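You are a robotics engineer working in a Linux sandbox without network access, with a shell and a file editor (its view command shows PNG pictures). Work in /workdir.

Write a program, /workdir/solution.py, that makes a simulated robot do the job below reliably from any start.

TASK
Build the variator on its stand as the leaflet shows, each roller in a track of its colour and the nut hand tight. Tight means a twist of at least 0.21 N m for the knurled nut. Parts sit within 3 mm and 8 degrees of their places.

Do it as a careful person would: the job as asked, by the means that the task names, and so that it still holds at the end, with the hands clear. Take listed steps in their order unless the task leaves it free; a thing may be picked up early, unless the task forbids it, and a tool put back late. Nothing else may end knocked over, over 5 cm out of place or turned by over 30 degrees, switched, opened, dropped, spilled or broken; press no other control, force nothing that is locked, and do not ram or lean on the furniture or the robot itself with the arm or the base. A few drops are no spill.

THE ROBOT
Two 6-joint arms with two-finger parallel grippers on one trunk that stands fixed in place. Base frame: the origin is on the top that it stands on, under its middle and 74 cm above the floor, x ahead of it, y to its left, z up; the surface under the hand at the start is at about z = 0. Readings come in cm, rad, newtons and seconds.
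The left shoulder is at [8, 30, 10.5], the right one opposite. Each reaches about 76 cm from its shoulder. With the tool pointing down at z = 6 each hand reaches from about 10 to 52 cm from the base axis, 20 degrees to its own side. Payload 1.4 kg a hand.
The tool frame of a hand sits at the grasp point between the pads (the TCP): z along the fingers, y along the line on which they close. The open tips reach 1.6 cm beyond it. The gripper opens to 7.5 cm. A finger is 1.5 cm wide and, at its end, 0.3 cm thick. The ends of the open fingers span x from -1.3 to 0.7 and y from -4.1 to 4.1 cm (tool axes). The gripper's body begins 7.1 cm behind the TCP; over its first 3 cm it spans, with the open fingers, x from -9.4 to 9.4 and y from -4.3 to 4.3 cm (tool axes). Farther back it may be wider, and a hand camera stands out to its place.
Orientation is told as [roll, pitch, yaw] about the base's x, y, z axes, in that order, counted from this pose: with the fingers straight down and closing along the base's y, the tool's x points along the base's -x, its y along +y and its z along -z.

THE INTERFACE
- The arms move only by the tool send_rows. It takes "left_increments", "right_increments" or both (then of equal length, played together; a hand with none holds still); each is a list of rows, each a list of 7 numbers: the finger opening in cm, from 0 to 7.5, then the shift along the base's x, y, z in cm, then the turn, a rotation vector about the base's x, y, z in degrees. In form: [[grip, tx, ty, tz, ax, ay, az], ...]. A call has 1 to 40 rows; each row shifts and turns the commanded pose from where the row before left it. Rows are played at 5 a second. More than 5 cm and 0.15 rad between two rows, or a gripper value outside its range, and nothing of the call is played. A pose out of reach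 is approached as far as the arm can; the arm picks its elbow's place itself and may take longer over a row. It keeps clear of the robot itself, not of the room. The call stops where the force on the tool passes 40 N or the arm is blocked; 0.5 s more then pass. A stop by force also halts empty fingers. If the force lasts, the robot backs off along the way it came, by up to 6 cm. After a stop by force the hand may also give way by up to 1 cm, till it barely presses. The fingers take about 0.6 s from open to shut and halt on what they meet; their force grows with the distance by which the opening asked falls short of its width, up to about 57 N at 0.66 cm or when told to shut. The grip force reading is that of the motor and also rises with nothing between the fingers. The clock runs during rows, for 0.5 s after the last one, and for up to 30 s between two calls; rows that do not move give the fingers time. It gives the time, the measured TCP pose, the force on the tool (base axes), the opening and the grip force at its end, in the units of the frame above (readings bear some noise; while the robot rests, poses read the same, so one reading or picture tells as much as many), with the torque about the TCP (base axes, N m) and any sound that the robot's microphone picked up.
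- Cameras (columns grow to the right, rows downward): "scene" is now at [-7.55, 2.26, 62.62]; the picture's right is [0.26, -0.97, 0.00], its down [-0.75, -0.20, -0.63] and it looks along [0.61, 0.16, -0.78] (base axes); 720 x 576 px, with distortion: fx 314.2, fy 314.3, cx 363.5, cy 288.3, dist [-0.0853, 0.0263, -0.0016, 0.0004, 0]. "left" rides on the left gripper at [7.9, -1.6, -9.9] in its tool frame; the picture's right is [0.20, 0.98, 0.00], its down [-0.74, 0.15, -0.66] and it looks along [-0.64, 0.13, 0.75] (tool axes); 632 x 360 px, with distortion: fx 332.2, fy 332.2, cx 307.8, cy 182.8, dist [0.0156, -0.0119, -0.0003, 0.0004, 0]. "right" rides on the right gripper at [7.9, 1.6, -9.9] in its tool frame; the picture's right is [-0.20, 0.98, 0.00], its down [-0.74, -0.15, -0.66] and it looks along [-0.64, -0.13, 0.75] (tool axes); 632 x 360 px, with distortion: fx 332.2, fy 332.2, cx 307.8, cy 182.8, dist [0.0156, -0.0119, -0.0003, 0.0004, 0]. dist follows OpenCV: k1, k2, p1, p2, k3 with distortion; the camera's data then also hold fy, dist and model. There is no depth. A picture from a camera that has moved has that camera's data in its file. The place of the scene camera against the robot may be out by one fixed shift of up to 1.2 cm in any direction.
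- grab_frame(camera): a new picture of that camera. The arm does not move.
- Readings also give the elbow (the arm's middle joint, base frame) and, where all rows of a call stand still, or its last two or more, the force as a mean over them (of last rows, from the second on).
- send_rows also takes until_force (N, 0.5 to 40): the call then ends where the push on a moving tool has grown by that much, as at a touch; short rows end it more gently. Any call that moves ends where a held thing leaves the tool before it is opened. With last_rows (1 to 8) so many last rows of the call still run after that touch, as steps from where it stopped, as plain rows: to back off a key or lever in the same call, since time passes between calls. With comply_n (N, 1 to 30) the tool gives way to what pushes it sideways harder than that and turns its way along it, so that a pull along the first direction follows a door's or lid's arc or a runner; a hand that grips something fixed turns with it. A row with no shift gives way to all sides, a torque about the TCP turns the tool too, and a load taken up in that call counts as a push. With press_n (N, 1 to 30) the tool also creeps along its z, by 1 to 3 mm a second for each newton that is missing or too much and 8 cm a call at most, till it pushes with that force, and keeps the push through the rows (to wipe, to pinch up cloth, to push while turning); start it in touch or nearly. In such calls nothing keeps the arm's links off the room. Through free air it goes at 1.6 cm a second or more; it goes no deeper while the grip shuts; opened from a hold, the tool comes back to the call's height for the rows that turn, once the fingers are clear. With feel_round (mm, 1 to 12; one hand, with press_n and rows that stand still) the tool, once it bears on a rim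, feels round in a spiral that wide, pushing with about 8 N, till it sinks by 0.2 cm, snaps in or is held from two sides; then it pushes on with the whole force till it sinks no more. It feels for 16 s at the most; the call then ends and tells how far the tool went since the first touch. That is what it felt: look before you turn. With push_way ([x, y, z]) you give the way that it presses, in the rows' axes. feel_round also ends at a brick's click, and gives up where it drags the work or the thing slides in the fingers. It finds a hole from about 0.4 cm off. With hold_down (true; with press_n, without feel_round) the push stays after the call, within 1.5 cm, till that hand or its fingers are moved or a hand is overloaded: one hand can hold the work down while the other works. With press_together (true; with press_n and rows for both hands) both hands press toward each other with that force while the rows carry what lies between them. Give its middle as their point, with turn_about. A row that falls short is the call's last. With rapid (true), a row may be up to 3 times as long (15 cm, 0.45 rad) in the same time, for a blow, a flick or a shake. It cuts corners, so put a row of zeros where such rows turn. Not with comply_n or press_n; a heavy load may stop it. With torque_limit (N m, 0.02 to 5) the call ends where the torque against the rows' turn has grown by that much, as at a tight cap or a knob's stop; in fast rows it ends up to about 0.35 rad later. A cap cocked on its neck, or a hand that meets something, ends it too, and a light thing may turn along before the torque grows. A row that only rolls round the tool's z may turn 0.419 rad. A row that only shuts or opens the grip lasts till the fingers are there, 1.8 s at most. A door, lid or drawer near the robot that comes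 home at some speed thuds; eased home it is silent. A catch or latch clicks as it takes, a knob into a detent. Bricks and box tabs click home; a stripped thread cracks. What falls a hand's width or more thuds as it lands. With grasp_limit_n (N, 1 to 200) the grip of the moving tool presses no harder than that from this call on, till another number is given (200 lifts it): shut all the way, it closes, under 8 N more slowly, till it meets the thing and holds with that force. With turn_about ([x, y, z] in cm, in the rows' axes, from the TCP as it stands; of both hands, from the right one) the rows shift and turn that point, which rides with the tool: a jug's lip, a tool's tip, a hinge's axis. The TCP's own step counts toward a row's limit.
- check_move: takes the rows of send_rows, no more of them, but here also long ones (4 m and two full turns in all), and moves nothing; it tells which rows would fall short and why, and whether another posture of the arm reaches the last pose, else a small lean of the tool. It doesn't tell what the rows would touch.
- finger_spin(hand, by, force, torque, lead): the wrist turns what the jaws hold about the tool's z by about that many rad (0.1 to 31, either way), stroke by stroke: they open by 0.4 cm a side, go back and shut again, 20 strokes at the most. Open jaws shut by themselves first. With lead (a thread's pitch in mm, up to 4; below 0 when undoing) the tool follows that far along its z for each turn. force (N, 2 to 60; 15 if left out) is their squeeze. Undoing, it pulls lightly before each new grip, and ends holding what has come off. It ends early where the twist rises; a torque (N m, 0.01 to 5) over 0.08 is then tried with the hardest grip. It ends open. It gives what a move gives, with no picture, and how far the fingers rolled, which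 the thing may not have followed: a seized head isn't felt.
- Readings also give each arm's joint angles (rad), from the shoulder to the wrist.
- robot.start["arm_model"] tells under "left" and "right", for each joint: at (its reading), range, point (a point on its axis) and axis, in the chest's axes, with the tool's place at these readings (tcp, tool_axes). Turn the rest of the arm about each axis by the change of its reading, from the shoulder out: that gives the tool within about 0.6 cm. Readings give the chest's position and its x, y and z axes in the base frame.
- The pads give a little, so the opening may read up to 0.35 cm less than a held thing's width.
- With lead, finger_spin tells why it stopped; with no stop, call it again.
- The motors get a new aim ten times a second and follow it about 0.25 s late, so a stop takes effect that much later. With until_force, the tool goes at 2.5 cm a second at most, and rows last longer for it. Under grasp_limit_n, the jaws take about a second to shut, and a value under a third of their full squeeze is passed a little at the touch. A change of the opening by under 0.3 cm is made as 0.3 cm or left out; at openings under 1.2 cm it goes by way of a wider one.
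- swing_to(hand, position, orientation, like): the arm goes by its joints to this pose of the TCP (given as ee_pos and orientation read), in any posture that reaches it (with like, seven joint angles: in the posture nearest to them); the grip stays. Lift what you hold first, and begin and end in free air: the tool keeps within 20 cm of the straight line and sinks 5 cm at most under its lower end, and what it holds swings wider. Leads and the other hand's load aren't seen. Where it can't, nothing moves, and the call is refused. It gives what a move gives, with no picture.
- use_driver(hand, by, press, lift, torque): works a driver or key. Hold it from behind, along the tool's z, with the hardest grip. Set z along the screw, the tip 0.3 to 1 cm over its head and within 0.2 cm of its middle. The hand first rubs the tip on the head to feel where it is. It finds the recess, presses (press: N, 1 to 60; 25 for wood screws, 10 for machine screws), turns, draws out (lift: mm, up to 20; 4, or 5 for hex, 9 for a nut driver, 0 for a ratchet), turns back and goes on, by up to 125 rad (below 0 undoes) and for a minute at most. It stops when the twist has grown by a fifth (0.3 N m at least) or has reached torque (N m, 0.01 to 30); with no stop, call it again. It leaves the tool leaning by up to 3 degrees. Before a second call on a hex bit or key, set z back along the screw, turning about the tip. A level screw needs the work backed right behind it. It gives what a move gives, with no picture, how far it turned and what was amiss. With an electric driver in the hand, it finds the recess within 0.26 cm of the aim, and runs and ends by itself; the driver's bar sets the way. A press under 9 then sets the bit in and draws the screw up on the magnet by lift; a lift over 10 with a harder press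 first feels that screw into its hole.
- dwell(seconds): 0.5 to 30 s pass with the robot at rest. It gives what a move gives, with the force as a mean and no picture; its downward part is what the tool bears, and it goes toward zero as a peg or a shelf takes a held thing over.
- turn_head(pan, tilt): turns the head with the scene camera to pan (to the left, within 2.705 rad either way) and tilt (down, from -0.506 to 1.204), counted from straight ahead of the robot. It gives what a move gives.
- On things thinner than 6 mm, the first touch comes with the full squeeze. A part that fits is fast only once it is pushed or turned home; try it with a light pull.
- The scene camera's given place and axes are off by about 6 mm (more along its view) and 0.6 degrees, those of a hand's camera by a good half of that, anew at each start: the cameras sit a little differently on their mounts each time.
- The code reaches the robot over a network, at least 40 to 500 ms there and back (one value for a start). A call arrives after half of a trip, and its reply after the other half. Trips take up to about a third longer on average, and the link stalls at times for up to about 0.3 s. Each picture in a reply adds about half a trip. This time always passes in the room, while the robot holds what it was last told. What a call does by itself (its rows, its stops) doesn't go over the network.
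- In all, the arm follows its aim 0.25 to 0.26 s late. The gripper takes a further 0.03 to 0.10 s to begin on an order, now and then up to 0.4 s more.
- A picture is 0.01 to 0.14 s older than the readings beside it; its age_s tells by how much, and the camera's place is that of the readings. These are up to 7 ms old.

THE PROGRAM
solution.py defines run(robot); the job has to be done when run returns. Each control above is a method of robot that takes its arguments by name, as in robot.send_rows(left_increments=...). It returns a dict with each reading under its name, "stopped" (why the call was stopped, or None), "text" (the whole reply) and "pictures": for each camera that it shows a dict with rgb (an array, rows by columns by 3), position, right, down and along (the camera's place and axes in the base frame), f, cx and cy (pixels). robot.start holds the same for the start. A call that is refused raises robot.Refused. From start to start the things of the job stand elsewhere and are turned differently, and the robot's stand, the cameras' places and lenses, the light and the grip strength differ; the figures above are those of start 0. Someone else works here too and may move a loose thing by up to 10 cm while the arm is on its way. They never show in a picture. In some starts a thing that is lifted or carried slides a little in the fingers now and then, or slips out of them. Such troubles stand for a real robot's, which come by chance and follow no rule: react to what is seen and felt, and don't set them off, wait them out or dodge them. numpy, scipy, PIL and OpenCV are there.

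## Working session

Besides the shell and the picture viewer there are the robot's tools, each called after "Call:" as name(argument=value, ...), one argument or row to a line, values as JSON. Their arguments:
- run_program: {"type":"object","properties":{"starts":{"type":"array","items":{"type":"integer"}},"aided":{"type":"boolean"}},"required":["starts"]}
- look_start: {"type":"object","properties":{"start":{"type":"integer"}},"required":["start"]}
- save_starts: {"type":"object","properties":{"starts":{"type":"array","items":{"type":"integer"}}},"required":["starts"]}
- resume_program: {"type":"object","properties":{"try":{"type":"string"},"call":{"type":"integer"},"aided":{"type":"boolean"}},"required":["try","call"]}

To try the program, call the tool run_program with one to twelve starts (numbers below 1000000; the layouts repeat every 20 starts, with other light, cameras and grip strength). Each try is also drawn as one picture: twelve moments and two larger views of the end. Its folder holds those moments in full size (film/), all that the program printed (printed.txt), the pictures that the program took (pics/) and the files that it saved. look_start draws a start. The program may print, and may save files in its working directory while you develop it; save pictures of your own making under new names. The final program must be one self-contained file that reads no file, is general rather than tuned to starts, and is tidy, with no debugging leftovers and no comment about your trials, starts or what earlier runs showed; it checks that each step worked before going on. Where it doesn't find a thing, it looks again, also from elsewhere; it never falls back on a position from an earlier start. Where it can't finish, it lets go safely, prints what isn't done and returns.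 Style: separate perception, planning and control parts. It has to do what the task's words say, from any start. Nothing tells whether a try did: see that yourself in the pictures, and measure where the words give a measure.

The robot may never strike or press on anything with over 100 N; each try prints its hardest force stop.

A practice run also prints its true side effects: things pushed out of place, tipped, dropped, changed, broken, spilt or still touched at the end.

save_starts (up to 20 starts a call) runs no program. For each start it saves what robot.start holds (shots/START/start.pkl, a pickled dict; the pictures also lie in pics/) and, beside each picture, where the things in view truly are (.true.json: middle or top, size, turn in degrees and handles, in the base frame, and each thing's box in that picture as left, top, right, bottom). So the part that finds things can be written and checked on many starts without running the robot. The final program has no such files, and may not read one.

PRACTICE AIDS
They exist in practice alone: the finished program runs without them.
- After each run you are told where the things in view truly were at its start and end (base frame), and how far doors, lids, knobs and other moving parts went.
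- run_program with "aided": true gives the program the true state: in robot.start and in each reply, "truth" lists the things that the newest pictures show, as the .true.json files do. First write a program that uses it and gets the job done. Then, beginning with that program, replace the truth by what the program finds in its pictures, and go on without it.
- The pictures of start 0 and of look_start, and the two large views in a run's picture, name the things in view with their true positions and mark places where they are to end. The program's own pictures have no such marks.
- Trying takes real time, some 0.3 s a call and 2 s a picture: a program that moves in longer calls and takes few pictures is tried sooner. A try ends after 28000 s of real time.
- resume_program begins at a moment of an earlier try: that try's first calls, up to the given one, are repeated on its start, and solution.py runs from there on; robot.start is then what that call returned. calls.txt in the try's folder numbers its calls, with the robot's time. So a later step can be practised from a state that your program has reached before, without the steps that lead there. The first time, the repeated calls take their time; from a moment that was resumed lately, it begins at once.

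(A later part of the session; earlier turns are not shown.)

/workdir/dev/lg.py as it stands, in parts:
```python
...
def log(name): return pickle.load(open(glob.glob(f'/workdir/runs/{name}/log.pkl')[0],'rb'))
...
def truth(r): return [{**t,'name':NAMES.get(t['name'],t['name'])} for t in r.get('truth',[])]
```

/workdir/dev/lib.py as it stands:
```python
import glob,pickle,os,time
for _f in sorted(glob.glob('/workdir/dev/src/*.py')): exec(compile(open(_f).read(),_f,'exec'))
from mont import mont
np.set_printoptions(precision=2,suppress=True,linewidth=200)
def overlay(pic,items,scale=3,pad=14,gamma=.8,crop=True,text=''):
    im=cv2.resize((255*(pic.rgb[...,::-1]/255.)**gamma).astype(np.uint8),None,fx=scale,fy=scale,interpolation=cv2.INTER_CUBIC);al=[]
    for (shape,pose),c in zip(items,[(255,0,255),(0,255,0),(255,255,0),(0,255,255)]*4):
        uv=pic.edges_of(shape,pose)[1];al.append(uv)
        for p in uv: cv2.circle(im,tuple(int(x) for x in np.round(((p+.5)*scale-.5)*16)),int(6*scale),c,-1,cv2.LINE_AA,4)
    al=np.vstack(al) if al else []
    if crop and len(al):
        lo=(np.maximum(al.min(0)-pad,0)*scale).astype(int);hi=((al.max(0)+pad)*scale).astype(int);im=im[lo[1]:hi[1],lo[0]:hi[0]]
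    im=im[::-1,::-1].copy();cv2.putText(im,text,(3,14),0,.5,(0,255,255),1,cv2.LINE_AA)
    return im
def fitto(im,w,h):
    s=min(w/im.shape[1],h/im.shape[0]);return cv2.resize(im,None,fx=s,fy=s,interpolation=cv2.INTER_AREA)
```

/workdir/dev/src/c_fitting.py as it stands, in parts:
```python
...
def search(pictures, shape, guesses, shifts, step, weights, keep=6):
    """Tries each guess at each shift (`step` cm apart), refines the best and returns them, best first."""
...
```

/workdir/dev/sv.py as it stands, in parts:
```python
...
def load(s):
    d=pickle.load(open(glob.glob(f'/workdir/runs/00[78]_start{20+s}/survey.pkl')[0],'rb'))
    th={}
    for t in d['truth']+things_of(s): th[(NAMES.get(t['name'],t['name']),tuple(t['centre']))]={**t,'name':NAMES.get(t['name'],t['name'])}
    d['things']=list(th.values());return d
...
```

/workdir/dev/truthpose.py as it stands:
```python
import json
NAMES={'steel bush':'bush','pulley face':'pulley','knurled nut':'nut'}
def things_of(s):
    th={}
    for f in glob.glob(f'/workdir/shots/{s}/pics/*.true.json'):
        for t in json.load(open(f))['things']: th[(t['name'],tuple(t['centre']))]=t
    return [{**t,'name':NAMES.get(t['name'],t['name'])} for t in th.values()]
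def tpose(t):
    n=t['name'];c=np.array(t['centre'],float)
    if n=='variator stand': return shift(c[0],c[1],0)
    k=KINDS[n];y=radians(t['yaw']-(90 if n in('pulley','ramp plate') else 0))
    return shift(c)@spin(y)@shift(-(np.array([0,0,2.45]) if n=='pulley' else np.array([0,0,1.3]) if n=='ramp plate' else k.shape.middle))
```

```bash
cd /workdir/dev; cat src/h_arm.py; cat lg.py w15.py; ls ../runs | tail -30
```

```text
# ======================================================================================
# Control: one arm
# ======================================================================================

FRICTION = np.array([2.2, 3.6, 4.2, 2.8, 2.4, 2.4]) * 1e-3  # how far each joint trails its command


class Arm:
    """Moves a hand to true poses, making up for the joints' errors and friction."""

    def __init__(self, robot, side):
        self.robot, self.side = robot, side
        self.model = ArmModel(robot.start, side)
        self._read(robot.start)
        self._restart()
        self.order = OPEN  # the opening that the fingers are told
        self.load = None
        first = Picture(robot.start["pictures"][side])
        first.gripper = Gripper(self.width)
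        self.read_mount = inv(self.read_pose) @ first.pose
        self.mount = sight_fingers([first], self.read_mount)

    def _read(self, reply):
        rotation = Rotation.from_euler("xyz", reply[f"{self.side}_orientation"]).as_matrix()
        self.read_pose = pose_of(rotation, reply[f"{self.side}_ee_pos"]) @ DOWN
        guess = np.array(reply[f"{self.side}_joint angles"])[MOVING]
        self.joints = self.model.solve(self.read_pose, guess, self.model.read_poses)[0][0]
        self.width = reply[f"{self.side}_grip_width"]
        self.reply = reply

    def _restart(self):
        """Takes the command to be where the hand is, as it is after a stop or a move of the robot's own."""
        self.wanted, self.command = self.joints.copy(), self.joints.copy()
        self.way = np.zeros(6)  # the side of its friction on which each joint is driven

    @property
    def pose(self):
        return self.model.true_poses(self.joints)[0]

    @property
    def aim(self):
        """The pose that the hand is driven to."""
        return self.model.true_poses(self.wanted)[0]

    def look(self):
        """A picture from the hand's camera, at its true pose."""
        picture = Picture(self.robot.grab_frame(camera=self.side)["pictures"][self.side])
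        picture.read_pose, picture.read_mount = picture.pose, inv(self.read_pose) @ picture.pose
        picture.gripper = Gripper(self.width)
        self.place_picture(picture)
        return picture

    def place_picture(self, picture):
        picture.joints = self.model.solve(picture.read_pose @ inv(self.read_mount), self.joints,
                                          self.model.read_poses)[0][0]
        picture.tool = self.model.true_poses(picture.joints)[0]
        picture.pose = picture.tool @ self.mount
        picture.screens = {picture.gripper: picture.tool}

    def play(self, path, hold=1, free=True, **options):
        """Drives the joints through the rows of `path`. `free` says that the hand ends out of touch."""
        slack = self.command - self.wanted - FRICTION * self.way
        commands = [self.command]
        for joints in path:
            change = joints - self.wanted
            self.way = np.where(np.abs(change) > 3e-4, np.sign(change), self.way)
            self.wanted = joints
            commands.append(joints + slack + FRICTION * self.way)
        poses = self.model.read_poses(np.array(commands + commands[-1:] * hold))
        steps = [step_between(a, b) for a, b in zip(poses, poses[1:])]
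        rows = [[float(self.order), *step[:3].tolist(), *np.degrees(step[3:]).tolist()] for step in steps]
        self.command = commands[-1]
        for first in range(0, len(rows), 40):
            try:
                self._send(rows[first:first + 40], options)
            except Setback:
                self._restart()
                raise
        if free:
            self.wanted = self.joints.copy()

    def _send(self, rows, options):
        try:
            self._read(self.robot.send_rows(**{f"{self.side}_increments": rows}, **options))
        except self.robot.Refused as refusal:
            raise Setback(f"a move of the {self.side} arm was refused: {refusal}") from None
        if self.reply["stopped"]:
            raise Setback(f"the {self.side} arm stopped: {self.reply['stopped']}")
        if "out of reach" in self.reply["text"]:
            note('   SHORT', self.joints, [l for l in self.reply['text'].splitlines() if 'out of reach' in l])  # DEBUG
            self.model.barred += [self.joints, self.wanted]
            raise OutOfReach(f"the {self.side} arm fell short")

    def follow(self, poses, **options):
        joints, room = self.model.solve(poses)
        if room.min() < -0.1:
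            raise OutOfReach(f"the {self.side} arm cannot reach that far")
        self.play(joints, **options)

    def line(self, goal, pace=0.6, **options):
        """A straight move at `pace` cm a row."""
        start = self.aim
        step = step_between(start, goal, FINGERTIP)
        count = int(max(norm(step[:3]) / pace, norm(step[3:]) / 0.08)) + 1
        self.follow([moved(start, step * (k + 1) / count, FINGERTIP) for k in range(count)], **options)

    def miss(self, goal):
        return step_between(goal, self.pose, FINGERTIP)

    def settle(self, goal, tolerance, tries):
        """Corrects until the fingertips read within `tolerance` of the goal across, and thrice that in height."""
        for count in range(tries):
            miss = self.miss(goal)
            if norm(miss[:3] * [1, 1, 1 / 3]) < tolerance and norm(miss[3:]) < radians(0.6):
                break
            if count > 1 and norm(miss[:3]) > 0.75:
                raise Setback(f"something is in the way of the {self.side} hand")
            self.line(goal, 0.4)

    def lower(self, goal, beyond=0.45):
        """Goes straight down till it presses lightly on something; returns how it misses `goal` then."""
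        height = self.miss(goal)[2]
        while height > -beyond:
            height = max(height - 1.2, -beyond)
            self.line(shift(0, 0, height) @ goal, 0.2, free=False)
            note('    lower', height, self.miss(goal) * DEG, self.reply[self.side + '_ft_force'])  # DEBUG
            if self.miss(goal)[2] > height + 0.6:
                break
        return self.miss(goal)

    def fingers(self, opening, force=200):
        self.order = opening
        self.play([], hold=2, free=False, grasp_limit_n=force)

    def holds(self):
        return self.load is not None and -0.6 < self.width - self.load.width < 0.4

    def rise(self):
        rows = climb(self.model, self.wanted, self.width, self.load)
        if len(rows) > 1:
            self.play([row for a, b in zip(rows, rows[1:]) for row in sweep(self.model, a, b)])

    def let_go(self):
        """Stops pressing, opens a little and rises."""
        self.line(self.pose, hold=0, free=False)
        self.fingers(min(self.width + 0.7, OPEN))
        self.load = None
        self.rise()

    def twist(self, poses, torque):
        """Follows the poses unless the twist against them grows by `torque`; says whether it did."""
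        try:
            self.follow(poses, free=False, torque_limit=torque)
        except Setback:
            if "torque" not in str(self.reply["stopped"]):
                raise
            return True
        return False
from lib import *
exec(open('truthpose.py').read())
def log(name): return pickle.load(open(glob.glob(f'/workdir/runs/{name}/log.pkl')[0],'rb'))
def scenes(L): return [(k,c[2]) for k,c in enumerate(L) if k and c[0]=='grab_frame' and c[1]['camera']=='scene']
def truth(r): return [{**t,'name':NAMES.get(t['name'],t['name'])} for t in r.get('truth',[])]
from lg import *
import sys,re
name,kind,lo,hi=sys.argv[1],sys.argv[2],int(sys.argv[3]),int(sys.argv[4])
L=log(name);last=None
def tr(k):
    return [(t['centre'],t['tilt'],t['yaw']) for t in truth(L[k][2]) if t['name']==kind]
known=[]
for l in open(f'../runs/{name}/notes.txt'):
    k=int(l[1:l.index(']')])
    if not lo<=k<=hi: continue
    if any(w in l for w in ('EXTRA','register','survey','held #','  held\n','lower','settled')): continue
    m=re.search(r'first \D+(\d\.\d+)',l)
    if m and float(m[1])<float(sys.argv[5] if len(sys.argv)>5 else .33): continue
    l=l.strip().replace(kind,'').replace('; the commanded pose is now the measured one','')
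    l=re.sub(r' #\d+ col',' c',l);l=re.sub(r'\s+',' ',l)
    if ' plan ' in l: l=l[:l.rindex('[')]
    new=[t for t in tr(k) if all(norm(np.array(t[0])-o[0])>.25 or t[1]!=o[1] for o in known)] if L[k][0]=='grab_frame' and 'held' not in l else []
    if new: known=known[-6:]+new
    print(l[:110],'T',new) if new else print(l[:110])
019_start51
019_start52
019_start53
019_start57
019_start58
019_start59
020_start51
020_start57
020_start60
020_start61
020_start62
020_start63
020_start64
020_start65
020_start66
020_start67
020_start68
020_start69
021_start70
021_start71
021_start72
021_start73
021_start74
021_start75
021_start76
021_start77
021_start78
021_start79
021_start88
021_start92
```

```bash
cd /workdir/dev; grep -h -E "first|twice" ../runs/021_start77/notes.txt | head -8; cat > w16.py <<'E'
from lg import *
import sys,re,os
out=[]
for d in sorted(glob.glob('../runs/0*')):
    name=os.path.basename(d)
    if name[:3] not in sys.argv[1].split(','): continue
    if not os.path.exists(d+'/log.pkl'): continue
    L=log(name); first=None
    for l in open(d+'/notes.txt'):
        k=int(l[1:l.index(']')])
        m=re.search(r'(first|twice) (\D+?) (\d\.\d+) \[([^\]]*)\] (\S+)',l)
        if not m: continue
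        kind,score,pos,tilt=m[2],float(m[3]),np.array(m[4].replace(',',' ').split(),float),float(m[5])
        if m[1]=='first': first=(score,k); continue
        ts=[t for j in (first[1],k) for t in truth(L[j][2]) if t['name']==kind]
        dist=min([norm(np.array(t['centre'])-pos) for t in ts],default=99)
        out.append((name,k,kind,first[0],score,pos,tilt,dist))
pickle.dump(out,open('../tmp/tw.pkl','wb'))
print(len(out))
E
timeout 550 python w16.py 018,019,020,021
```

```text
[37]   first bush 0.5 [26.59 24.11  2.84] 2.42 #28 col 1.00
[39]   twice bush 0.51 [26.56 24.14  2.9 ] 0.0 -0.08 #29 col 1.00
[67]   first pulley 0.45 [43.4  27.69  3.94] 2.78 #35 col 1.00
[69]   twice pulley 0.67 [43.15 27.93  4.5 ] 0.0 61.76 #36 col 1.00
[69]   first pulley 0.37 [43.66 27.49  3.44] 5.39 #37 col 1.00
[71]   twice pulley 0.67 [43.2  27.85  4.38] 0.0 61.63 #38 col 1.00
[74]   first pulley 0.11 [ 21.53 -19.26   2.69] 13.97 #39 col 0.58
[74]   first pulley 0.08 [ 19.77 -19.3    2.64] 14.05 #40 col 0.49
845
```

```bash
cd /workdir/dev; cat > w17.py <<'E'
import pickle,numpy as np,sys
out=pickle.load(open('../tmp/tw.pkl','rb'))
for kind in sorted({o[2] for o in out}):
    T=[o for o in out if o[2]==kind and o[7]<1.3]; F=[o for o in out if o[2]==kind and o[7]>=1.3]
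    print(kind,len(T),len(F))
    for nm,S in(('T',T),('F',F)):
        if S:
            for j,w in((3,'first'),(4,'twice')): print('  ',nm,w,np.percentile([o[j] for o in S],[0,2,10,50,90,100]).round(2))
kind='slide piece'
print('true low')
for o in out:
    if o[2]==kind and o[7]<1.3 and min(o[3],o[4])<.53: print(o[0],o[1],o[3],o[4],o[5],o[6],round(o[7],2))
print('false high')
for o in out:
    if o[7]>=1.3 and min(o[3],o[4])>.33: print(o[0],o[1],o[2],o[3],o[4],o[5],o[6],round(o[7],2))
E
python w17.py
```

```text
blue roller 93 50
   T first [0.55 0.56 0.61 0.65 0.74 0.77]
   T twice [0.5  0.57 0.6  0.64 0.69 0.72]
   F first [0.35 0.36 0.4  0.59 0.67 0.75]
   F twice [0.   0.14 0.21 0.58 0.65 0.7 ]
bush 33 37
   T first [0.48 0.48 0.5  0.52 0.59 0.62]
   T twice [0.47 0.48 0.49 0.53 0.57 0.6 ]
   F first [0.33 0.34 0.37 0.45 0.56 0.59]
   F twice [0.   0.12 0.18 0.32 0.53 0.59]
nut 37 9
   T first [0.55 0.57 0.59 0.63 0.65 0.67]
   T twice [0.58 0.58 0.6  0.64 0.66 0.67]
   F first [0.37 0.37 0.37 0.62 0.64 0.66]
   F twice [0.32 0.32 0.34 0.62 0.65 0.65]
pulley 42 11
   T first [0.33 0.33 0.42 0.64 0.71 0.72]
   T twice [0.48 0.49 0.64 0.7  0.71 0.73]
   F first [0.37 0.38 0.42 0.59 0.72 0.72]
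   F twice [0.62 0.62 0.64 0.68 0.72 0.72]
ramp plate 36 8
   T first [0.59 0.59 0.62 0.66 0.7  0.71]
   T twice [0.6  0.61 0.62 0.67 0.71 0.71]
   F first [0.39 0.42 0.53 0.64 0.69 0.69]
   F twice [0.21 0.27 0.5  0.64 0.69 0.69]
red roller 116 72
   T first [0.35 0.39 0.57 0.62 0.7  0.75]
   T twice [0.38 0.43 0.58 0.63 0.68 0.71]
   F first [0.33 0.33 0.36 0.5  0.66 0.72]
   F twice [0.   0.05 0.17 0.46 0.66 0.7 ]
slide piece 121 180
   T first [0.36 0.39 0.48 0.62 0.67 0.75]
   T twice [0.34 0.36 0.51 0.62 0.66 0.72]
   F first [0.33 0.33 0.34 0.4  0.62 0.7 ]
   F twice [0.   0.16 0.24 0.38 0.58 0.67]
true low
018_start55 355 0.5 0.54 [20.31 -6.84  1.13] 90.0 1.21
020_start57 429 0.52 0.57 [ 22.01 -19.38   1.52] 0.0 0.35
020_start69 390 0.54 0.51 [ 25.14 -13.09   1.7 ] 0.0 0.2
021_start75 330 0.52 0.52 [ 20.14 -17.16   1.68] 0.0 0.21
021_start75 362 0.48 0.51 [18.79 -7.23  1.24] 90.0 0.48
021_start77 471 0.4 0.43 [ 33.94 -33.81   0.79] 76.23 0.78
021_start77 473 0.39 0.44 [ 33.92 -33.83   0.83] 75.66 0.76
021_start77 516 0.41 0.37 [ 33.92 -33.67   0.93] 87.39 0.72
021_start77 518 0.4 0.36 [ 34.03 -33.91   0.66] 8.46 0.92
021_start77 557 0.45 0.54 [25.38 10.81  7.68] 0.0 1.12
021_start77 592 0.39 0.37 [ 33.82 -33.48   1.15] 96.47 0.68
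021_start77 594 0.36 0.35 [ 34.07 -33.69   0.4 ] 90.0 1.01
021_start77 664 0.47 0.34 [ 34.04 -34.46   1.34] 7.26 1.28
021_start77 706 0.42 0.39 [35.69 -7.59  2.12] 85.39 0.86
021_start77 708 0.42 0.39 [35.71 -7.59  2.09] 86.62 0.87
021_start77 937 0.43 0.41 [43.22  8.28  1.22] 78.68 1.2
021_start77 1045 0.42 0.4 [43.12  8.19  1.39] 77.6 1.15
021_start78 433 0.52 0.56 [ 25.75 -13.5    1.72] 0.0 0.34
false high
018_start55 39 bush 0.57 0.59 [23.07 23.55  2.86] 0.0 1.38
018_start55 72 pulley 0.72 0.72 [45.   10.81  3.41] 15.04 1.37
018_start55 106 red roller 0.7 0.68 [ 45.98 -17.57   1.82] 0.0 1.35
018_start55 138 red roller 0.64 0.62 [ 44.05 -31.61   1.66] 0.0 1.38
018_start55 165 red roller 0.61 0.63 [ 45.05 -24.51   1.71] 0.0 1.42
018_start55 193 blue roller 0.64 0.64 [ 39.16 -16.51   1.68] 0.0 1.43
018_start55 221 blue roller 0.62 0.64 [ 38.06 -23.52   1.76] 0.0 1.32
018_start55 292 ramp plate 0.69 0.69 [22.55 35.11  2.43] 0.0 1.32
018_start55 324 slide piece 0.55 0.57 [ 21.56 -16.82   1.57] 0.0 1.35
018_start55 407 slide piece 0.67 0.64 [25.5  17.71  1.72] 0.0 1.3
019_start41 39 bush 0.39 0.37 [22.99 50.05  2.76] 84.02 37.15
019_start41 91 pulley 0.68 0.69 [44.26  6.79  4.12] 3.98 1.42
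019_start41 124 red roller 0.68 0.64 [ 46.94 -30.11   1.61] 0.0 1.72
019_start41 152 red roller 0.61 0.62 [ 46.77 -22.94   1.68] 0.0 1.67
019_start41 177 red roller 0.62 0.63 [ 46.85 -37.04   1.93] 0.0 1.66
019_start41 205 blue roller 0.63 0.61 [ 39.83 -30.16   1.76] 0.0 1.58
019_start41 237 blue roller 0.65 0.62 [ 39.74 -23.07   1.76] 0.0 1.56
019_start41 262 blue roller 0.62 0.64 [ 39.75 -37.11   1.96] 0.0 1.54
019_start41 338 slide piece 0.64 0.62 [ 34.21 -35.88   1.95] 0.0 1.4
019_start41 367 slide piece 0.61 0.62 [ 28.58 -34.27   1.81] 0.0 1.39
019_start41 397 slide piece 0.69 0.65 [ 28.9  -28.16   1.84] 0.0 1.33
019_start41 435 nut 0.64 0.62 [ 31.61 -41.78   1.97] 0.0 1.52
019_start46 344 slide piece 0.63 0.66 [ 17.92 -26.03   0.72] 90.0 1.37
019_start47 39 bush 0.48 0.49 [25.95 25.19  2.89] 0.0 1.7
019_start47 70 pulley 0.58 0.68 [43.84 28.17  4.43] 0.0 1.79
019_start47 99 red roller 0.69 0.68 [46.98 -8.82  1.87] 0.0 1.49
019_start47 112 red roller 0.6 0.62 [ 46.97 -22.85   1.7 ] 0.0 1.49
019_start47 145 red roller 0.71 0.69 [ 46.95 -11.84   1.64] 0.0 1.58
019_start47 177 red roller 0.61 0.63 [ 47.08 -15.84   1.62] 0.0 1.61
019_start47 218 blue roller 0.75 0.68 [ 39.98 -15.73   1.66] 0.0 1.52
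019_start47 251 blue roller 0.61 0.63 [ 39.94 -22.74   1.65] 0.0 1.48
019_start47 282 blue roller 0.73 0.69 [40.06 -8.73  1.83] 0.0 1.58
019_start47 327 ramp plate 0.65 0.65 [22.41 33.8   2.38] 0.0 1.6
019_start47 391 slide piece 0.56 0.6 [ 30.07 -22.61   1.66] 0.0 1.3
019_start47 433 slide piece 0.59 0.58 [ 25.83 -11.46   1.52] 0.0 1.51
019_start47 453 slide piece 0.66 0.64 [33.2  -7.91  1.7 ] 0.0 1.43
019_start47 491 nut 0.62 0.65 [ 23.8  -17.68   1.67] 0.0 1.46
019_start48 393 slide piece 0.44 0.36 [ 21.8  -33.23   0.23] 80.99 12.82
019_start48 395 slide piece 0.41 0.41 [ 21.17 -30.57   1.64] 0.0 10.07
019_start50 166 red roller 0.61 0.6 [ 46.54 -24.84   1.49] 0.0 1.31
019_start50 261 blue roller 0.5 0.41 [34.38  2.52  3.85] 0.0 14.13
019_start50 263 blue roller 0.36 0.46 [38.62  8.95  4.66] 0.0 20.15
019_start51 184 red roller 0.5 0.37 [ 31.13 -15.11   4.  ] 0.0 3.58
019_start51 186 red roller 0.48 0.38 [22.28 -4.57  4.83] 0.0 1.99
019_start51 286 red roller 0.43 0.4 [22.45 -4.19  4.8 ] 0.0 2.46
019_start53 420 slide piece 0.68 0.39 [36.88 -5.4   1.4 ] 90.0 6.76
019_start57 195 red roller 0.35 0.45 [31.18  4.78  4.54] 0.0 7.25
019_start57 199 red roller 0.45 0.46 [31.15  4.85  4.55] 0.0 7.18
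019_start57 256 red roller 0.35 0.39 [31.15  4.84  4.52] 0.0 7.19
019_start57 262 red roller 0.5 0.46 [31.15  4.66  4.37] 6.5 7.34
019_start57 270 red roller 0.36 0.44 [31.14  4.89  4.63] 0.0 7.13
019_start57 274 red roller 0.5 0.42 [31.05  4.83  4.7 ] 0.0 7.11
019_start57 323 red roller 0.43 0.42 [31.09  4.87  4.65] 0.0 7.11
019_start57 327 red roller 0.48 0.43 [30.98  4.81  4.74] 0.0 7.08
019_start59 39 bush 0.49 0.47 [23.45 11.7   2.8 ] 0.0 1.77
019_start59 66 pulley 0.62 0.62 [44.53  7.64  3.94] 0.0 1.6
019_start59 99 red roller 0.65 0.64 [ 45.16 -29.93   1.65] 0.0 2.18
019_start59 139 red roller 0.61 0.64 [ 45.87 -22.78   1.71] 0.0 2.04
019_start59 174 red roller 0.6 0.6 [ 44.27 -36.9    1.88] 0.0 2.08
019_start59 199 blue roller 0.62 0.63 [ 37.28 -36.03   1.86] 0.0 1.89
019_start59 230 blue roller 0.65 0.63 [ 38.19 -29.09   1.62] 0.0 1.98
019_start59 260 blue roller 0.65 0.64 [ 38.87 -22.     1.69] 0.0 1.88
019_start59 332 slide piece 0.65 0.66 [ 22.53 -39.76   1.85] 0.0 1.6
019_start59 357 slide piece 0.7 0.67 [ 34.09 -26.27   1.8 ] 0.0 1.77
019_start59 398 slide piece 0.65 0.64 [ 28.88 -20.02   1.6 ] 0.0 1.76
019_start59 465 nut 0.64 0.64 [ 21.95 -31.68   1.7 ] 0.0 1.71
020_start60 135 red roller 0.37 0.47 [30.15 11.05  5.31] 28.18 6.1
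020_start61 39 bush 0.57 0.42 [48.08 42.36  1.59] 82.26 39.1
020_start61 41 bush 0.47 0.38 [48.28 45.97  1.33] 90.0 42.02
020_start61 43 bush 0.47 0.36 [29.2  43.73  5.97] 84.69 31.72
020_start61 47 bush 0.43 0.36 [23.23 49.31  2.34] 90.0 36.42
020_start62 451 nut 0.39 0.34 [27.08  6.54  7.11] 47.14 27.37
020_start62 455 nut 0.37 0.34 [27.03  6.5   7.03] 14.65 27.31
020_start64 410 slide piece 0.42 0.42 [ 21.35 -13.91   1.87] 90.0 12.06
020_start64 412 slide piece 0.42 0.46 [ 21.33 -13.92   1.88] 81.75 12.05
020_start65 37 bush 0.56 0.57 [18.36 29.44  2.96] 0.0 1.58
020_start65 59 bush 0.54 0.55 [18.49 30.02  2.84] 0.0 1.64
020_start65 92 pulley 0.72 0.72 [38.06 11.32  3.08] 0.0 1.58
020_start65 125 red roller 0.66 0.67 [40.05 -9.45  1.58] 0.0 1.65
020_start65 157 red roller 0.58 0.61 [ 40.18 -16.56   1.56] 0.0 1.51
020_start65 185 red roller 0.72 0.7 [39.97 -2.51  1.75] 0.0 1.59
020_start65 217 blue roller 0.67 0.65 [33.14 -9.38  1.39] 0.0 1.74
020_start65 258 blue roller 0.61 0.6 [ 33.05 -16.58   1.72] 0.0 1.5
020_start65 285 blue roller 0.74 0.69 [33.   -2.52  1.68] 0.0 1.58
020_start65 324 ramp plate 0.69 0.69 [20.17 47.91  2.44] 0.0 1.81
020_start65 353 slide piece 0.68 0.64 [ 21.41 -12.93   1.63] 0.0 1.36
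020_start65 384 slide piece 0.57 0.57 [ 28.52 -11.19   1.56] 0.0 1.4
020_start65 436 slide piece 0.58 0.58 [24.06 -1.86  1.61] 0.0 1.49
020_start65 471 nut 0.6 0.61 [ 15.48 -12.13   1.76] 4.61 1.37
020_start67 39 bush 0.45 0.46 [25.85 24.79  2.81] 0.0 1.55
020_start67 41 bush 0.45 0.45 [25.83 24.77  2.79] 0.0 1.53
020_start67 100 pulley 0.59 0.66 [43.64 27.69  4.33] 0.0 1.5
020_start67 127 red roller 0.67 0.67 [46.82 -9.2   1.71] 0.0 1.35
020_start67 158 red roller 0.65 0.64 [ 46.77 -23.45   1.59] 0.0 1.38
020_start67 190 red roller 0.6 0.63 [ 46.78 -16.26   1.67] 0.0 1.33
020_start67 222 blue roller 0.67 0.67 [39.89 -8.99  1.48] 0.0 1.45
020_start67 331 ramp plate 0.62 0.63 [22.24 33.32  2.4 ] 0.0 1.35
020_start67 359 ramp plate 0.59 0.63 [32.43  6.82  7.16] 0.0 1.44
020_start67 447 slide piece 0.66 0.62 [42.88  0.45  1.27] 0.0 1.46
020_start68 39 bush 0.59 0.56 [23.83 13.88  2.67] 0.0 1.93
020_start68 68 pulley 0.63 0.64 [45.84 -6.78  2.89] 0.0 2.03
020_start68 96 red roller 0.63 0.6 [ 47.23 -27.22   1.58] 0.0 2.14
020_start68 122 red roller 0.6 0.6 [ 47.25 -20.04   1.61] 0.0 2.06
020_start68 147 red roller 0.59 0.57 [ 46.98 -34.2    1.87] 0.0 1.91
020_start68 177 blue roller 0.66 0.58 [ 40.23 -19.9    1.6 ] 0.0 1.97
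020_start68 202 blue roller 0.55 0.44 [33.68 -3.74  5.3 ] 41.06 23.03
020_start68 208 blue roller 0.59 0.58 [ 39.99 -34.05   1.81] 0.0 1.83
020_start68 234 blue roller 0.59 0.59 [ 40.15 -27.     1.6 ] 0.0 1.95
020_start68 268 blue roller 0.4 0.47 [28.47 -8.11  5.97] 0.0 1.97
020_start68 407 blue roller 0.43 0.44 [31.93 -4.43  5.17] 45.77 2.07
020_start68 454 blue roller 0.49 0.42 [31.51 -6.81  5.02] 44.4 3.75
021_start70 355 slide piece 0.4 0.38 [23.03 63.44  2.36] 0.0 76.25
021_start70 402 slide piece 0.39 0.45 [23.06 63.74  2.12] 82.01 60.71
021_start70 426 slide piece 0.42 0.5 [22.7  64.48  1.06] 172.61 61.59
021_start70 483 slide piece 0.41 0.49 [22.72 64.1   1.13] 0.0 59.75
021_start71 37 bush 0.54 0.36 [21.81 44.24  6.08] 89.42 32.34
021_start71 467 slide piece 0.5 0.44 [22.67 -8.37  7.73] 90.0 21.24
021_start71 469 slide piece 0.45 0.43 [ 25.83 -12.01   5.04] 180.0 17.94
021_start71 481 slide piece 0.48 0.47 [ 25.77 -11.99   4.76] 180.0 17.89
021_start71 489 slide piece 0.42 0.34 [ 19.34 -12.08   7.29] 90.0 17.35
021_start71 503 slide piece 0.48 0.34 [ 19.99 -12.21   7.22] 0.0 17.2
021_start71 505 slide piece 0.47 0.44 [22.56 -8.27  7.57] 180.0 21.27
021_start71 513 slide piece 0.41 0.43 [22.69 -8.44  7.62] 180.0 21.14
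021_start71 527 slide piece 0.42 0.44 [22.49 -8.27  7.61] 90.0 16.11
021_start71 535 slide piece 0.5 0.46 [ 25.99 -11.99   4.78] 180.0 12.86
021_start74 106 red roller 0.65 0.63 [ 47.05 -25.66   1.55] 0.0 1.62
021_start74 133 red roller 0.59 0.61 [ 46.95 -18.47   1.58] 0.0 1.58
021_start74 170 red roller 0.6 0.6 [ 46.91 -32.67   1.89] 0.0 1.45
021_start74 202 blue roller 0.62 0.62 [ 39.9  -32.6    1.86] 0.0 1.46
021_start74 232 blue roller 0.67 0.63 [ 39.94 -18.47   1.54] 0.0 1.58
021_start74 259 blue roller 0.62 0.62 [ 39.94 -25.54   1.67] 0.0 1.53
021_start74 385 slide piece 0.58 0.42 [ 22.66 -30.27   0.43] 180.0 13.01
021_start74 387 slide piece 0.58 0.59 [ 32.93 -20.56   1.67] 0.0 1.31
021_start74 425 nut 0.66 0.63 [ 29.24 -35.45   1.91] 7.08 1.38
021_start76 132 red roller 0.39 0.62 [28.25 -6.39  5.1 ] 28.23 19.13
021_start76 140 red roller 0.6 0.53 [28.23 -6.8   5.53] 35.42 18.85
021_start76 142 red roller 0.38 0.41 [ 24.37 -12.42   3.58] 43.62 16.46
021_start76 150 red roller 0.39 0.57 [28.12 -6.56  5.38] 29.67 19.09
021_start76 154 red roller 0.64 0.43 [27.76 -6.89  6.17] 36.2 19.12
021_start77 69 pulley 0.45 0.67 [43.15 27.93  4.5 ] 0.0 1.41
021_start77 71 pulley 0.37 0.67 [43.2  27.85  4.38] 0.0 1.39
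021_start77 186 red roller 0.49 0.52 [31.59  4.88  4.94] 22.52 7.37
021_start77 192 red roller 0.43 0.58 [31.76  4.72  4.6 ] 25.36 7.62
021_start77 333 ramp plate 0.63 0.63 [24.82 41.04  2.53] 0.0 1.31
021_start77 440 slide piece 0.4 0.37 [30.52 10.87  5.08] 180.0 4.43
021_start77 442 slide piece 0.38 0.36 [25.22 11.35  7.8 ] 170.62 6.79
021_start77 456 slide piece 0.46 0.41 [30.25 11.04  4.89] 180.0 4.68
021_start77 458 slide piece 0.39 0.35 [30.38 10.96  5.1 ] 180.0 4.49
021_start77 464 slide piece 0.42 0.38 [27.45  7.19  7.79] 90.0 3.08
021_start77 530 slide piece 0.34 0.41 [ 21.96 -15.72   0.4 ] 82.86 21.13
021_start77 534 slide piece 0.35 0.42 [ 21.84 -15.89   1.  ] 79.92 21.04
021_start77 536 slide piece 0.35 0.4 [ 22.08 -18.91   0.56] 80.03 18.43
021_start77 538 slide piece 0.34 0.4 [ 22.15 -15.57   0.3 ] 82.94 21.16
021_start77 547 slide piece 0.44 0.46 [22.03 35.37 -0.41] 13.49 25.98
021_start77 549 slide piece 0.37 0.38 [21.49 29.59  0.9 ] 10.48 20.17
021_start77 553 slide piece 0.44 0.4 [49.11 56.29  1.8 ] 103.69 52.2
021_start77 559 slide piece 0.41 0.38 [31.01 10.48  4.72] 90.0 4.34
021_start77 579 slide piece 0.44 0.36 [30.8  10.98  4.65] 7.7 4.77
021_start77 581 slide piece 0.43 0.36 [30.56 10.9   5.03] 180.0 4.48
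021_start77 608 slide piece 0.34 0.39 [ 22.69 -14.26   0.52] 6.09 22.01
021_start77 613 slide piece 0.34 0.38 [21.1  30.73  2.84] 92.1 20.79
021_start77 619 slide piece 0.36 0.47 [21.98 34.37 -0.31] 9.07 25.0
021_start77 646 slide piece 0.34 0.38 [ 22.21 -12.44   0.42] 7.69 22.34
021_start77 658 slide piece 0.34 0.44 [ 21.78 -16.55   1.03] 81.7 20.52
021_start77 660 slide piece 0.34 0.42 [ 21.62 -20.57   1.3 ] 79.03 17.44
021_start77 695 slide piece 0.39 0.36 [27.26  7.2   7.91] 180.0 3.28
021_start77 697 slide piece 0.39 0.35 [30.76 10.83  4.81] 180.0 4.55
021_start77 722 slide piece 0.35 0.43 [ 21.68 -15.98   1.41] 78.37 15.71
021_start77 724 slide piece 0.34 0.38 [ 21.58 -20.17   1.75] 79.85 18.38
021_start77 729 slide piece 0.37 0.36 [20.96 30.71  3.24] 11.0 20.71
021_start77 735 slide piece 0.37 0.37 [21.83 28.69  0.45] 0.0 19.44
021_start77 737 slide piece 0.36 0.45 [21.79 33.44  0.43] 12.91 23.92
021_start77 739 slide piece 0.36 0.38 [20.99 29.22  2.06] 11.16 19.56
021_start77 743 slide piece 0.44 0.36 [49.13 56.09  1.79] 12.32 52.04
021_start77 761 slide piece 0.35 0.43 [ 22.25 -14.27   0.94] 82.55 14.37
021_start77 811 slide piece 0.43 0.35 [30.54 10.91  5.06] 180.0 4.47
021_start77 838 slide piece 0.43 0.37 [30.83 10.65  4.73] 90.0 4.45
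021_start77 871 slide piece 0.43 0.34 [23.93 10.67  8.85] 0.0 1.5
021_start77 883 slide piece 0.43 0.36 [30.87 10.59  4.75] 90.0 4.4
021_start77 891 slide piece 0.38 0.38 [43.53  8.37  1.08] 77.84 1.49
021_start77 893 slide piece 0.38 0.37 [43.6   8.33  0.53] 77.69 1.58
021_start77 908 slide piece 0.36 0.41 [ 22.27 -14.97  -0.46] 82.82 24.83
021_start77 910 slide piece 0.34 0.42 [ 21.7  -19.45   1.06] 79.58 28.68
021_start77 923 slide piece 0.41 0.46 [21.65 34.66  0.68] 14.53 25.03
021_start77 925 slide piece 0.36 0.43 [21.52 32.95  1.12] 14.23 23.29
021_start77 927 slide piece 0.36 0.38 [21.27 29.6   1.38] 11.24 20.07
021_start77 950 slide piece 0.34 0.43 [ 22.32 -14.26   0.85] 82.59 23.79
021_start77 989 slide piece 0.41 0.43 [30.88 10.63  4.79] 90.0 4.41
021_start77 991 slide piece 0.4 0.4 [27.38  7.06  7.78] 90.0 3.14
021_start77 1003 slide piece 0.38 0.38 [43.56  8.36  1.04] 77.92 1.51
021_start77 1005 slide piece 0.38 0.39 [43.62  8.28  0.83] 78.44 1.55
021_start77 1016 slide piece 0.34 0.4 [ 21.76 -15.97   1.17] 80.41 25.44
021_start77 1022 slide piece 0.37 0.39 [ 22.25 -15.08  -0.35] 83.67 24.9
021_start77 1024 slide piece 0.36 0.44 [ 22.63 -15.29  -0.58] 6.17 25.04
021_start77 1026 slide piece 0.35 0.4 [ 22.08 -18.87   0.52] 81.02 28.15
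021_start77 1035 slide piece 0.39 0.45 [22.01 35.35 -0.32] 13.88 25.93
021_start77 1037 slide piece 0.37 0.36 [21.94 29.05 -0.17] 11.21 19.99
021_start77 1039 slide piece 0.37 0.39 [21.09 29.45  2.13] 0.0 19.74
021_start77 1058 slide piece 0.34 0.4 [ 22.3  -12.49   0.52] 0.0 22.32
021_start77 1080 slide piece 0.35 0.43 [ 21.85 -16.38   0.9 ] 81.73 25.85
021_start79 385 slide piece 0.47 0.48 [ 20.24 -28.07   0.82] 14.31 12.56
021_start79 401 slide piece 0.44 0.35 [30.75 -6.35  5.11] 180.0 3.83
021_start79 407 slide piece 0.39 0.41 [27.6  -2.65  7.87] 90.0 3.59
021_start79 421 slide piece 0.38 0.41 [27.59 -2.53  7.7 ] 90.0 3.61
021_start88 399 slide piece 0.43 0.39 [ 20.79 -29.46   1.83] 13.85 8.98
021_start88 403 slide piece 0.39 0.38 [ 20.53 -24.57   2.8 ] 10.68 4.29
021_start92 39 bush 0.51 0.51 [26.94 26.87  2.96] 0.0 1.89
021_start92 73 pulley 0.45 0.71 [42.77 27.63  4.42] 0.0 2.05
021_start92 75 pulley 0.42 0.71 [42.82 27.58  4.35] 0.0 2.1
021_start92 120 red roller 0.71 0.7 [46.8  -9.96  1.55] 0.0 1.65
021_start92 153 red roller 0.66 0.66 [ 46.81 -24.23   1.58] 0.0 1.83
021_start92 181 red roller 0.6 0.64 [ 46.77 -17.04   1.56] 0.0 1.68
021_start92 209 blue roller 0.63 0.64 [ 39.71 -24.11   1.6 ] 0.0 1.67
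021_start92 219 blue roller 0.46 0.38 [28.01  1.55  4.49] 0.0 15.1
021_start92 223 blue roller 0.61 0.52 [28.17  1.57  4.01] 0.0 14.93
021_start92 230 blue roller 0.71 0.7 [39.8  -9.91  1.5 ] 0.0 1.64
021_start92 262 blue roller 0.65 0.64 [ 39.7  -17.13   1.69] 0.0 1.66
021_start92 292 blue roller 0.56 0.59 [ 31.84 -32.11   1.63] 90.0 1.53
021_start92 313 blue roller 0.61 0.62 [43.85  6.09  1.14] 0.0 1.82
021_start92 352 ramp plate 0.67 0.69 [22.45 43.36  2.22] 7.78 2.02
021_start92 383 slide piece 0.62 0.64 [ 36.05 -34.21   0.82] 90.0 1.49
021_start92 405 slide piece 0.63 0.64 [43.73  7.05  0.87] 90.0 1.71
021_start92 427 slide piece 0.68 0.66 [38.84 11.97  0.91] 0.0 1.69
021_start92 478 slide piece 0.61 0.61 [ 26.68 -10.14   1.55] 0.0 1.58
021_start92 508 slide piece 0.61 0.62 [ 25.09 -24.99   1.63] 0.0 1.47
021_start92 541 nut 0.62 0.65 [ 26.83 -18.1    1.76] 0.0 1.58
```

```bash
cd /workdir/dev; python w15.py 021_start71 "ramp plate" 280 440 0.4 | cut -c1-150 | head -70
```

```text
[286] confirm 0.49 [-0.02 -0. -0. -0.36 0.27 0.57] 2.92 c 1.00 T [([17.6, 24.6, 2.2], 0, -83.0)]
[288] confirm 0.54 [ 0.03 -0.01 -0. -0.05 -0.31 -1.45] 2.9 c 1.00
[290] confirm 0.57 [ 0.21 0.1 -0. 0.46 0.22 -0.45] 2.67 c 1.00
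[292] confirm 0.49 [ 0.04 0.08 -0. 0.39 -0.3 0.48] 2.88 c 1.00
[294] confirm 0.5 [-0.07 -0.05 -0. 0.12 0.05 1.23] 2.81 c 1.00
[296] confirm 0.47 [ 0.09 0.29 0. -0.06 -0.43 -2.47] 2.6 c 1.00
[298] confirm 0.52 [-0.03 -0. -0. -0.11 0.08 0.15] 2.92 c 1.00
[302] first 0.64 [17.56 25.56 2.36] 0.56 c 1.00
[304] twice 0.65 [17.54 25.5 2.28] 0.0 68.41 c 1.00
[304] plan right 2 3.06 lean [36. 35.97] [22.68 -8.25 5.51] 
[307] hover 0.29 [ 0.73 -0.19 0.1 0.25 -0.07 -0.03] c 0.80
[307] SETBACK the is not where it was
[316] first 0.64 [17.53 25.58 2.41] 0.72 c 1.00
[318] twice 0.65 [17.52 25.49 2.25] 0.0 68.22 c 1.00
[318] plan right 2 3.07 lean [36. 36.11] [22.71 -8.42 5.49] 
[321] hover 0.27 [ 0.54 0.17 -0.01 1.41 0.03 0.34] c 0.82
[321] SETBACK the is not where it was
[330] first 0.65 [17.54 25.58 2.41] 0.86 c 1.00
[332] twice 0.65 [17.53 25.51 2.28] 0.0 68.34 c 1.00
[332] plan right 2 3.07 lean [36. 35.99] [22.71 -8.43 5.49] 
[335] hover 0.58 [ 0.77 -0.26 0.43 0.59 0.3 -0.44] c 0.91
[338] at grip [ 0.06 -0.05 -0.16 0.1 0.03 -0.13]
[339] shut 2.69 [ 0.1 -0.01 -0.18 0.23 -0.04 -0.12]
[341] held fits 0.46 0.46 [ 0.15 0.04 -0.09 -0.08 -0.08 0.1 ] [ 0.15 0.04 -0.09 -0.06 -0.1 0.1 ]
[343] held fits 0.49 0.49 [ 0.01 -0.01 0.03 0.44 0.43 0.4 ] [ 0.01 -0.01 0.03 0.49 0.41 0.48]
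[345] held fits 0.46 0.46 [ 0. -0. -0.01 -0.06 0.06 -0.11] [ 0. -0. -0.01 -0.07 0.05 -0.13]
[349] held fits 0.49 0.49 [ 0.02 -0. -0.03 -0.14 0.74 0.12] [ 0.01 -0. -0.02 -0.13 0.71 0.13]
[355] held fits 0.53 0.44 [ 0.02 -0. -0.02 0.14 2.53 0.36] [ 0.1 0.02 -0.09 0.11 -0.72 -0.45]
[364] held fits 0.57 0.46 [ 0.02 -0. -0.02 0.2 2.3 0.02] [ 0.16 0. -0.1 0.08 -0.11 -0.23]
[374] held fits 0.53 0.47 [ 0.04 0.02 -0.09 -0.16 2.36 0.37] [ 0.11 0.02 -0.12 -0.15 -1. -0.82]
[378] held fits 0.51 0.51 [ 0.03 0.02 -0.04 -0.13 0.21 0.02] [ 0.03 0.02 -0.05 -0.11 0.31 -0.06]
[387] held fits 0.49 0.45 [ 0. 0.01 0.01 -0.07 2.15 -0.15] [ 0.13 -0.01 -0.02 0.11 -0.14 -0.56]
[395] held fits 0.21 0.39 [ 0.12 0.01 -0.02 0.14 1.21 0.03] [ 0.59 0.01 -0.26 0.35 7.4 -0.3 ]
[403] SETBACK the does not go in
[419] first 0.65 [35.07 21.78 2.23] 0.91 c 1.00 T [([35.1, 20.5, 2.2], 0, -152.0)]
[421] twice 0.66 [35.09 21.72 2.15] 0.0 -1.31 c 1.00
[421] plan left 2 1.07 lean [8. 8.03] [22.72 -8.4 5.48] 
[423] hover 0.55 [-0.14 -0.03 0.05 0.48 0.19 -0.11] c 1.00
[425] at grip [-0.01 0. 0.16 0. 0.12 0.08]
[426] shut 2.69 [ 0.02 0.01 0.09 -0.06 0.03 0.14]
[428] held fits 0.57 0.57 [ 0.05 -0.01 0.02 -0.29 0.1 0.19] [ 0.05 -0.01 0.02 -0.3 0.09 0.19]
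[430] held fits 0.58 0.58 [ 0.02 0.01 -0.03 -0.21 -0.09 0.05] [ 0.02 0.01 -0.03 -0.23 -0.06 0.02]
[432] held fits 0.6 0.6 [ 0.01 -0.01 -0.02 -0.01 0.04 0.06] [ 0.02 -0.01 -0.04 0.07 0.05 0.07]
```

```bash
cd /workdir/dev; cat > w18.py <<'E'
from lg import *
import sys,re,os
rows=[]
for d in sorted(glob.glob('../runs/0*')):
    name=os.path.basename(d)
    if name[:3] not in sys.argv[1].split(','): continue
    if not os.path.exists(d+'/log.pkl'): continue
    L=log(name); cam=None
    for l in open(d+'/notes.txt'):
        k=int(l[1:l.index(']')])
        if ' twice ' in l: cam=L[k][1].get('camera')
        m=re.search(r'plan (\D+?) (left|right) (\S+) (\S+) lean \[([^\]]*)\]',l)
        if m: plan=(m[1],m[2],m[3],float(m[4]),np.array(m[5].split(),float))
        m=re.search(r'hover (\S+) \[([^\]]*)\]',l)
        if m: rows.append((name,k,cam,plan,float(m[1]),np.array(m[2].split(),float)))
pickle.dump(rows,open('../tmp/hv.pkl','wb'))
same=[r for r in rows if r[2]==r[3][1]]; other=[r for r in rows if r[2]!=r[3][1]]
for S in (same,other):
    print(len(S),'score',np.percentile([r[4] for r in S],[0,2,10,50]).round(2),'xy',np.percentile([norm(r[5][:2]) for r in S],[50,90,98,100]).round(2),'z',np.percentile([abs(r[5][2]) for r in S],[50,90,98,100]).round(2))
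for r in other: print(r[0],r[1],r[3][:4],r[3][4].round(),r[4],r[5][:3])
print(np.unique([round(r[3][4][1]) for r in rows if r[3][2]!='None'],return_counts=True))
E
timeout 550 python w18.py 019,020,021
```

```text
448 score [0.04 0.09 0.52 0.61] xy [0.12 0.26 0.65 0.99] z [0.05 0.13 0.15 0.22]
58 score [0.05 0.27 0.36 0.58] xy [0.34 0.67 0.76 0.81] z [0.05 0.13 0.21 0.43]
019_start45 228 ('red roller', 'left', '1', 1.73) [15. 15.] 0.62 [ 0.2  -0.03  0.02]
019_start45 261 ('blue roller', 'left', '4', 1.49) [15. 15.] 0.6 [ 0.34 -0.05  0.01]
019_start45 436 ('slide piece', 'left', '1', 1.99) [8. 8.] 0.56 [0.04 0.06 0.05]
019_start46 264 ('blue roller', 'left', '0', 1.61) [15. 15.] 0.05 [-0.03 -0.28  0.02]
019_start46 276 ('blue roller', 'left', '1', 1.38) [15. 15.] 0.62 [ 0.41 -0.16  0.03]
019_start46 367 ('slide piece', 'left', 'None', 2.76) [37. 33.] 0.57 [0.01 0.15 0.08]
019_start47 285 ('blue roller', 'left', '1', 1.77) [22. 22.] 0.52 [ 0.7   0.15 -0.03]
019_start47 456 ('slide piece', 'left', '0', 1.45) [15. 15.] 0.63 [0.39 0.02 0.08]
019_start50 223 ('red roller', 'left', '1', 1.22) [17. 15.] 0.54 [ 0.04  0.07 -0.02]
019_start50 355 ('blue roller', 'left', '0', 1.37) [17. 15.] 0.46 [0.02 0.12 0.03]
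019_start52 517 ('nut', 'left', '1', 1.18) [19. 15.] 0.5 [-0.69 -0.28  0.  ]
019_start53 384 ('slide piece', 'left', '0', 1.38) [22. 22.] 0.54 [-0.04 -0.08  0.16]
019_start58 168 ('red roller', 'left', '0', 1.96) [29. 29.] 0.52 [0.31 0.11 0.02]
019_start58 406 ('slide piece', 'left', '0', 1.49) [15. 15.] 0.6 [ 0.45 -0.23  0.1 ]
020_start51 321 ('ramp plate', 'right', '2', 3.02) [36. 36.] 0.31 [ 0.52 -0.17  0.06]
020_start51 394 ('slide piece', 'left', '2', 1.79) [12. 15.] 0.56 [-0.16  0.06  0.08]
020_start57 289 ('blue roller', 'left', '0', 1.84) [22. 22.] 0.68 [0.28 0.   0.11]
020_start57 451 ('slide piece', 'left', '0', 1.87) [8. 8.] 0.6 [0.02 0.02 0.05]
020_start60 184 ('red roller', 'left', 'None', 1.36) [37. 33.] 0.54 [ 0.31 -0.6   0.16]
020_start60 319 ('blue roller', 'left', '0', 1.65) [15. 15.] 0.58 [0.5  0.07 0.09]
020_start60 435 ('slide piece', 'left', '1', 2.16) [8. 8.] 0.62 [ 0.08 -0.12  0.12]
020_start60 466 ('slide piece', 'left', '0', 1.92) [8. 8.] 0.63 [ 0.02 -0.03  0.11]
020_start61 96 ('pulley', 'right', '0', 0.75) [25. 22.] 0.62 [-0.01  0.09 -0.  ]
020_start62 266 ('blue roller', 'left', '0', 1.62) [22. 22.] 0.69 [0.32 0.11 0.08]
020_start63 175 ('red roller', 'left', '1', 1.5) [22. 22.] 0.58 [ 0.41 -0.03  0.09]
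020_start63 334 ('slide piece', 'left', '0', 1.32) [8. 8.] 0.63 [ 0.02 -0.08  0.1 ]
020_start63 504 ('nut', 'left', '1', 1.38) [8. 8.] 0.57 [ 0.09 -0.3   0.12]
020_start65 188 ('red roller', 'left', '0', 1.5) [15. 15.] 0.63 [ 0.4  -0.11  0.05]
020_start65 288 ('blue roller', 'left', '1', 1.68) [8. 8.] 0.63 [ 0.19 -0.14  0.04]
020_start65 387 ('slide piece', 'left', '0', 1.86) [15. 15.] 0.62 [-0.02 -0.08  0.21]
020_start65 439 ('slide piece', 'left', '0', 1.82) [8. 8.] 0.61 [-0.08 -0.16  0.03]
020_start66 365 ('slide piece', 'left', 'None', 2.58) [37. 33.] 0.54 [0.3  0.08 0.09]
020_start69 164 ('red roller', 'left', '0', 1.4) [22. 22.] 0.57 [ 0.61  0.18 -0.02]
020_start69 260 ('blue roller', 'left', '1', 1.51) [15. 15.] 0.65 [0.44 0.08 0.03]
020_start69 393 ('slide piece', 'left', '1', 1.36) [15. 15.] 0.59 [ 0.31 -0.19  0.08]
020_start69 426 ('slide piece', 'left', '0', 2.1) [8. 8.] 0.53 [0.12 0.01 0.03]
021_start70 282 ('blue roller', 'left', '0', 1.85) [22. 22.] 0.74 [0.52 0.1  0.14]
021_start71 307 ('ramp plate', 'right', '2', 3.06) [36. 36.] 0.29 [ 0.73 -0.19  0.1 ]
021_start71 321 ('ramp plate', 'right', '2', 3.07) [36. 36.] 0.27 [ 0.54  0.17 -0.01]
021_start71 335 ('ramp plate', 'right', '2', 3.07) [36. 36.] 0.58 [ 0.77 -0.26  0.43]
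021_start71 453 ('slide piece', 'right', 'None', 3.33) [33. 37.] 0.31 [0.19 0.64 0.02]
021_start72 268 ('blue roller', 'left', '0', 1.89) [22. 22.] 0.63 [-0.05 -0.21  0.05]
021_start72 370 ('slide piece', 'right', '2', 1.09) [15. 15.] 0.65 [ 0.04  0.17 -0.06]
021_start72 411 ('slide piece', 'left', '0', 1.68) [8. 8.] 0.51 [-0.45 -0.02  0.09]
021_start72 442 ('slide piece', 'left', '0', 1.81) [29. 29.] 0.6 [-0.76 -0.01  0.12]
021_start73 379 ('slide piece', 'left', '0', 1.37) [22. 22.] 0.55 [-0.18  0.02  0.08]
021_start74 328 ('slide piece', 'left', '1', 1.66) [15. 15.] 0.52 [-0.08 -0.16  0.09]
021_start75 75 ('pulley', 'right', '5', 0.79) [29. 15.] 0.6 [-0.06  0.33 -0.  ]
021_start75 262 ('blue roller', 'left', '0', 1.98) [30. 29.] 0.69 [-0.35 -0.34  0.05]
021_start75 365 ('slide piece', 'left', 'None', 3.3) [37. 33.] 0.57 [-0.29  0.35 -0.05]
021_start75 425 ('slide piece', 'left', '0', 2.24) [29. 29.] 0.61 [-0.54  0.04  0.03]
021_start76 76 ('pulley', 'right', '0', 0.77) [15. 15.] 0.64 [ 0.31 -0.33 -0.04]
021_start76 349 ('ramp plate', 'right', '0', 1.27) [22. 22.] 0.64 [ 0.59 -0.12  0.18]
021_start77 295 ('blue roller', 'left', '1', 1.86) [22. 22.] 0.56 [ 0.4   0.21 -0.04]
021_start77 792 ('slide piece', 'right', 'None', 1.75) [37. 33.] 0.38 [0.07 0.04 0.04]
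021_start77 983 ('slide piece', 'left', 'None', 11.15) [ 7. 37.] 0.27 [-0.06 -0.11 -0.  ]
021_start78 204 ('red roller', 'left', '1', 2.42) [29. 29.] 0.55 [ 0.06 -0.56  0.1 ]
021_start78 436 ('slide piece', 'left', '0', 1.56) [15. 15.] 0.6 [ 0.22 -0.14  0.02]
(array([ 0,  8,  9, 10, 15, 22, 29, 36]), array([ 13, 111,   1,   3, 275,  59,   8,   4]))
```

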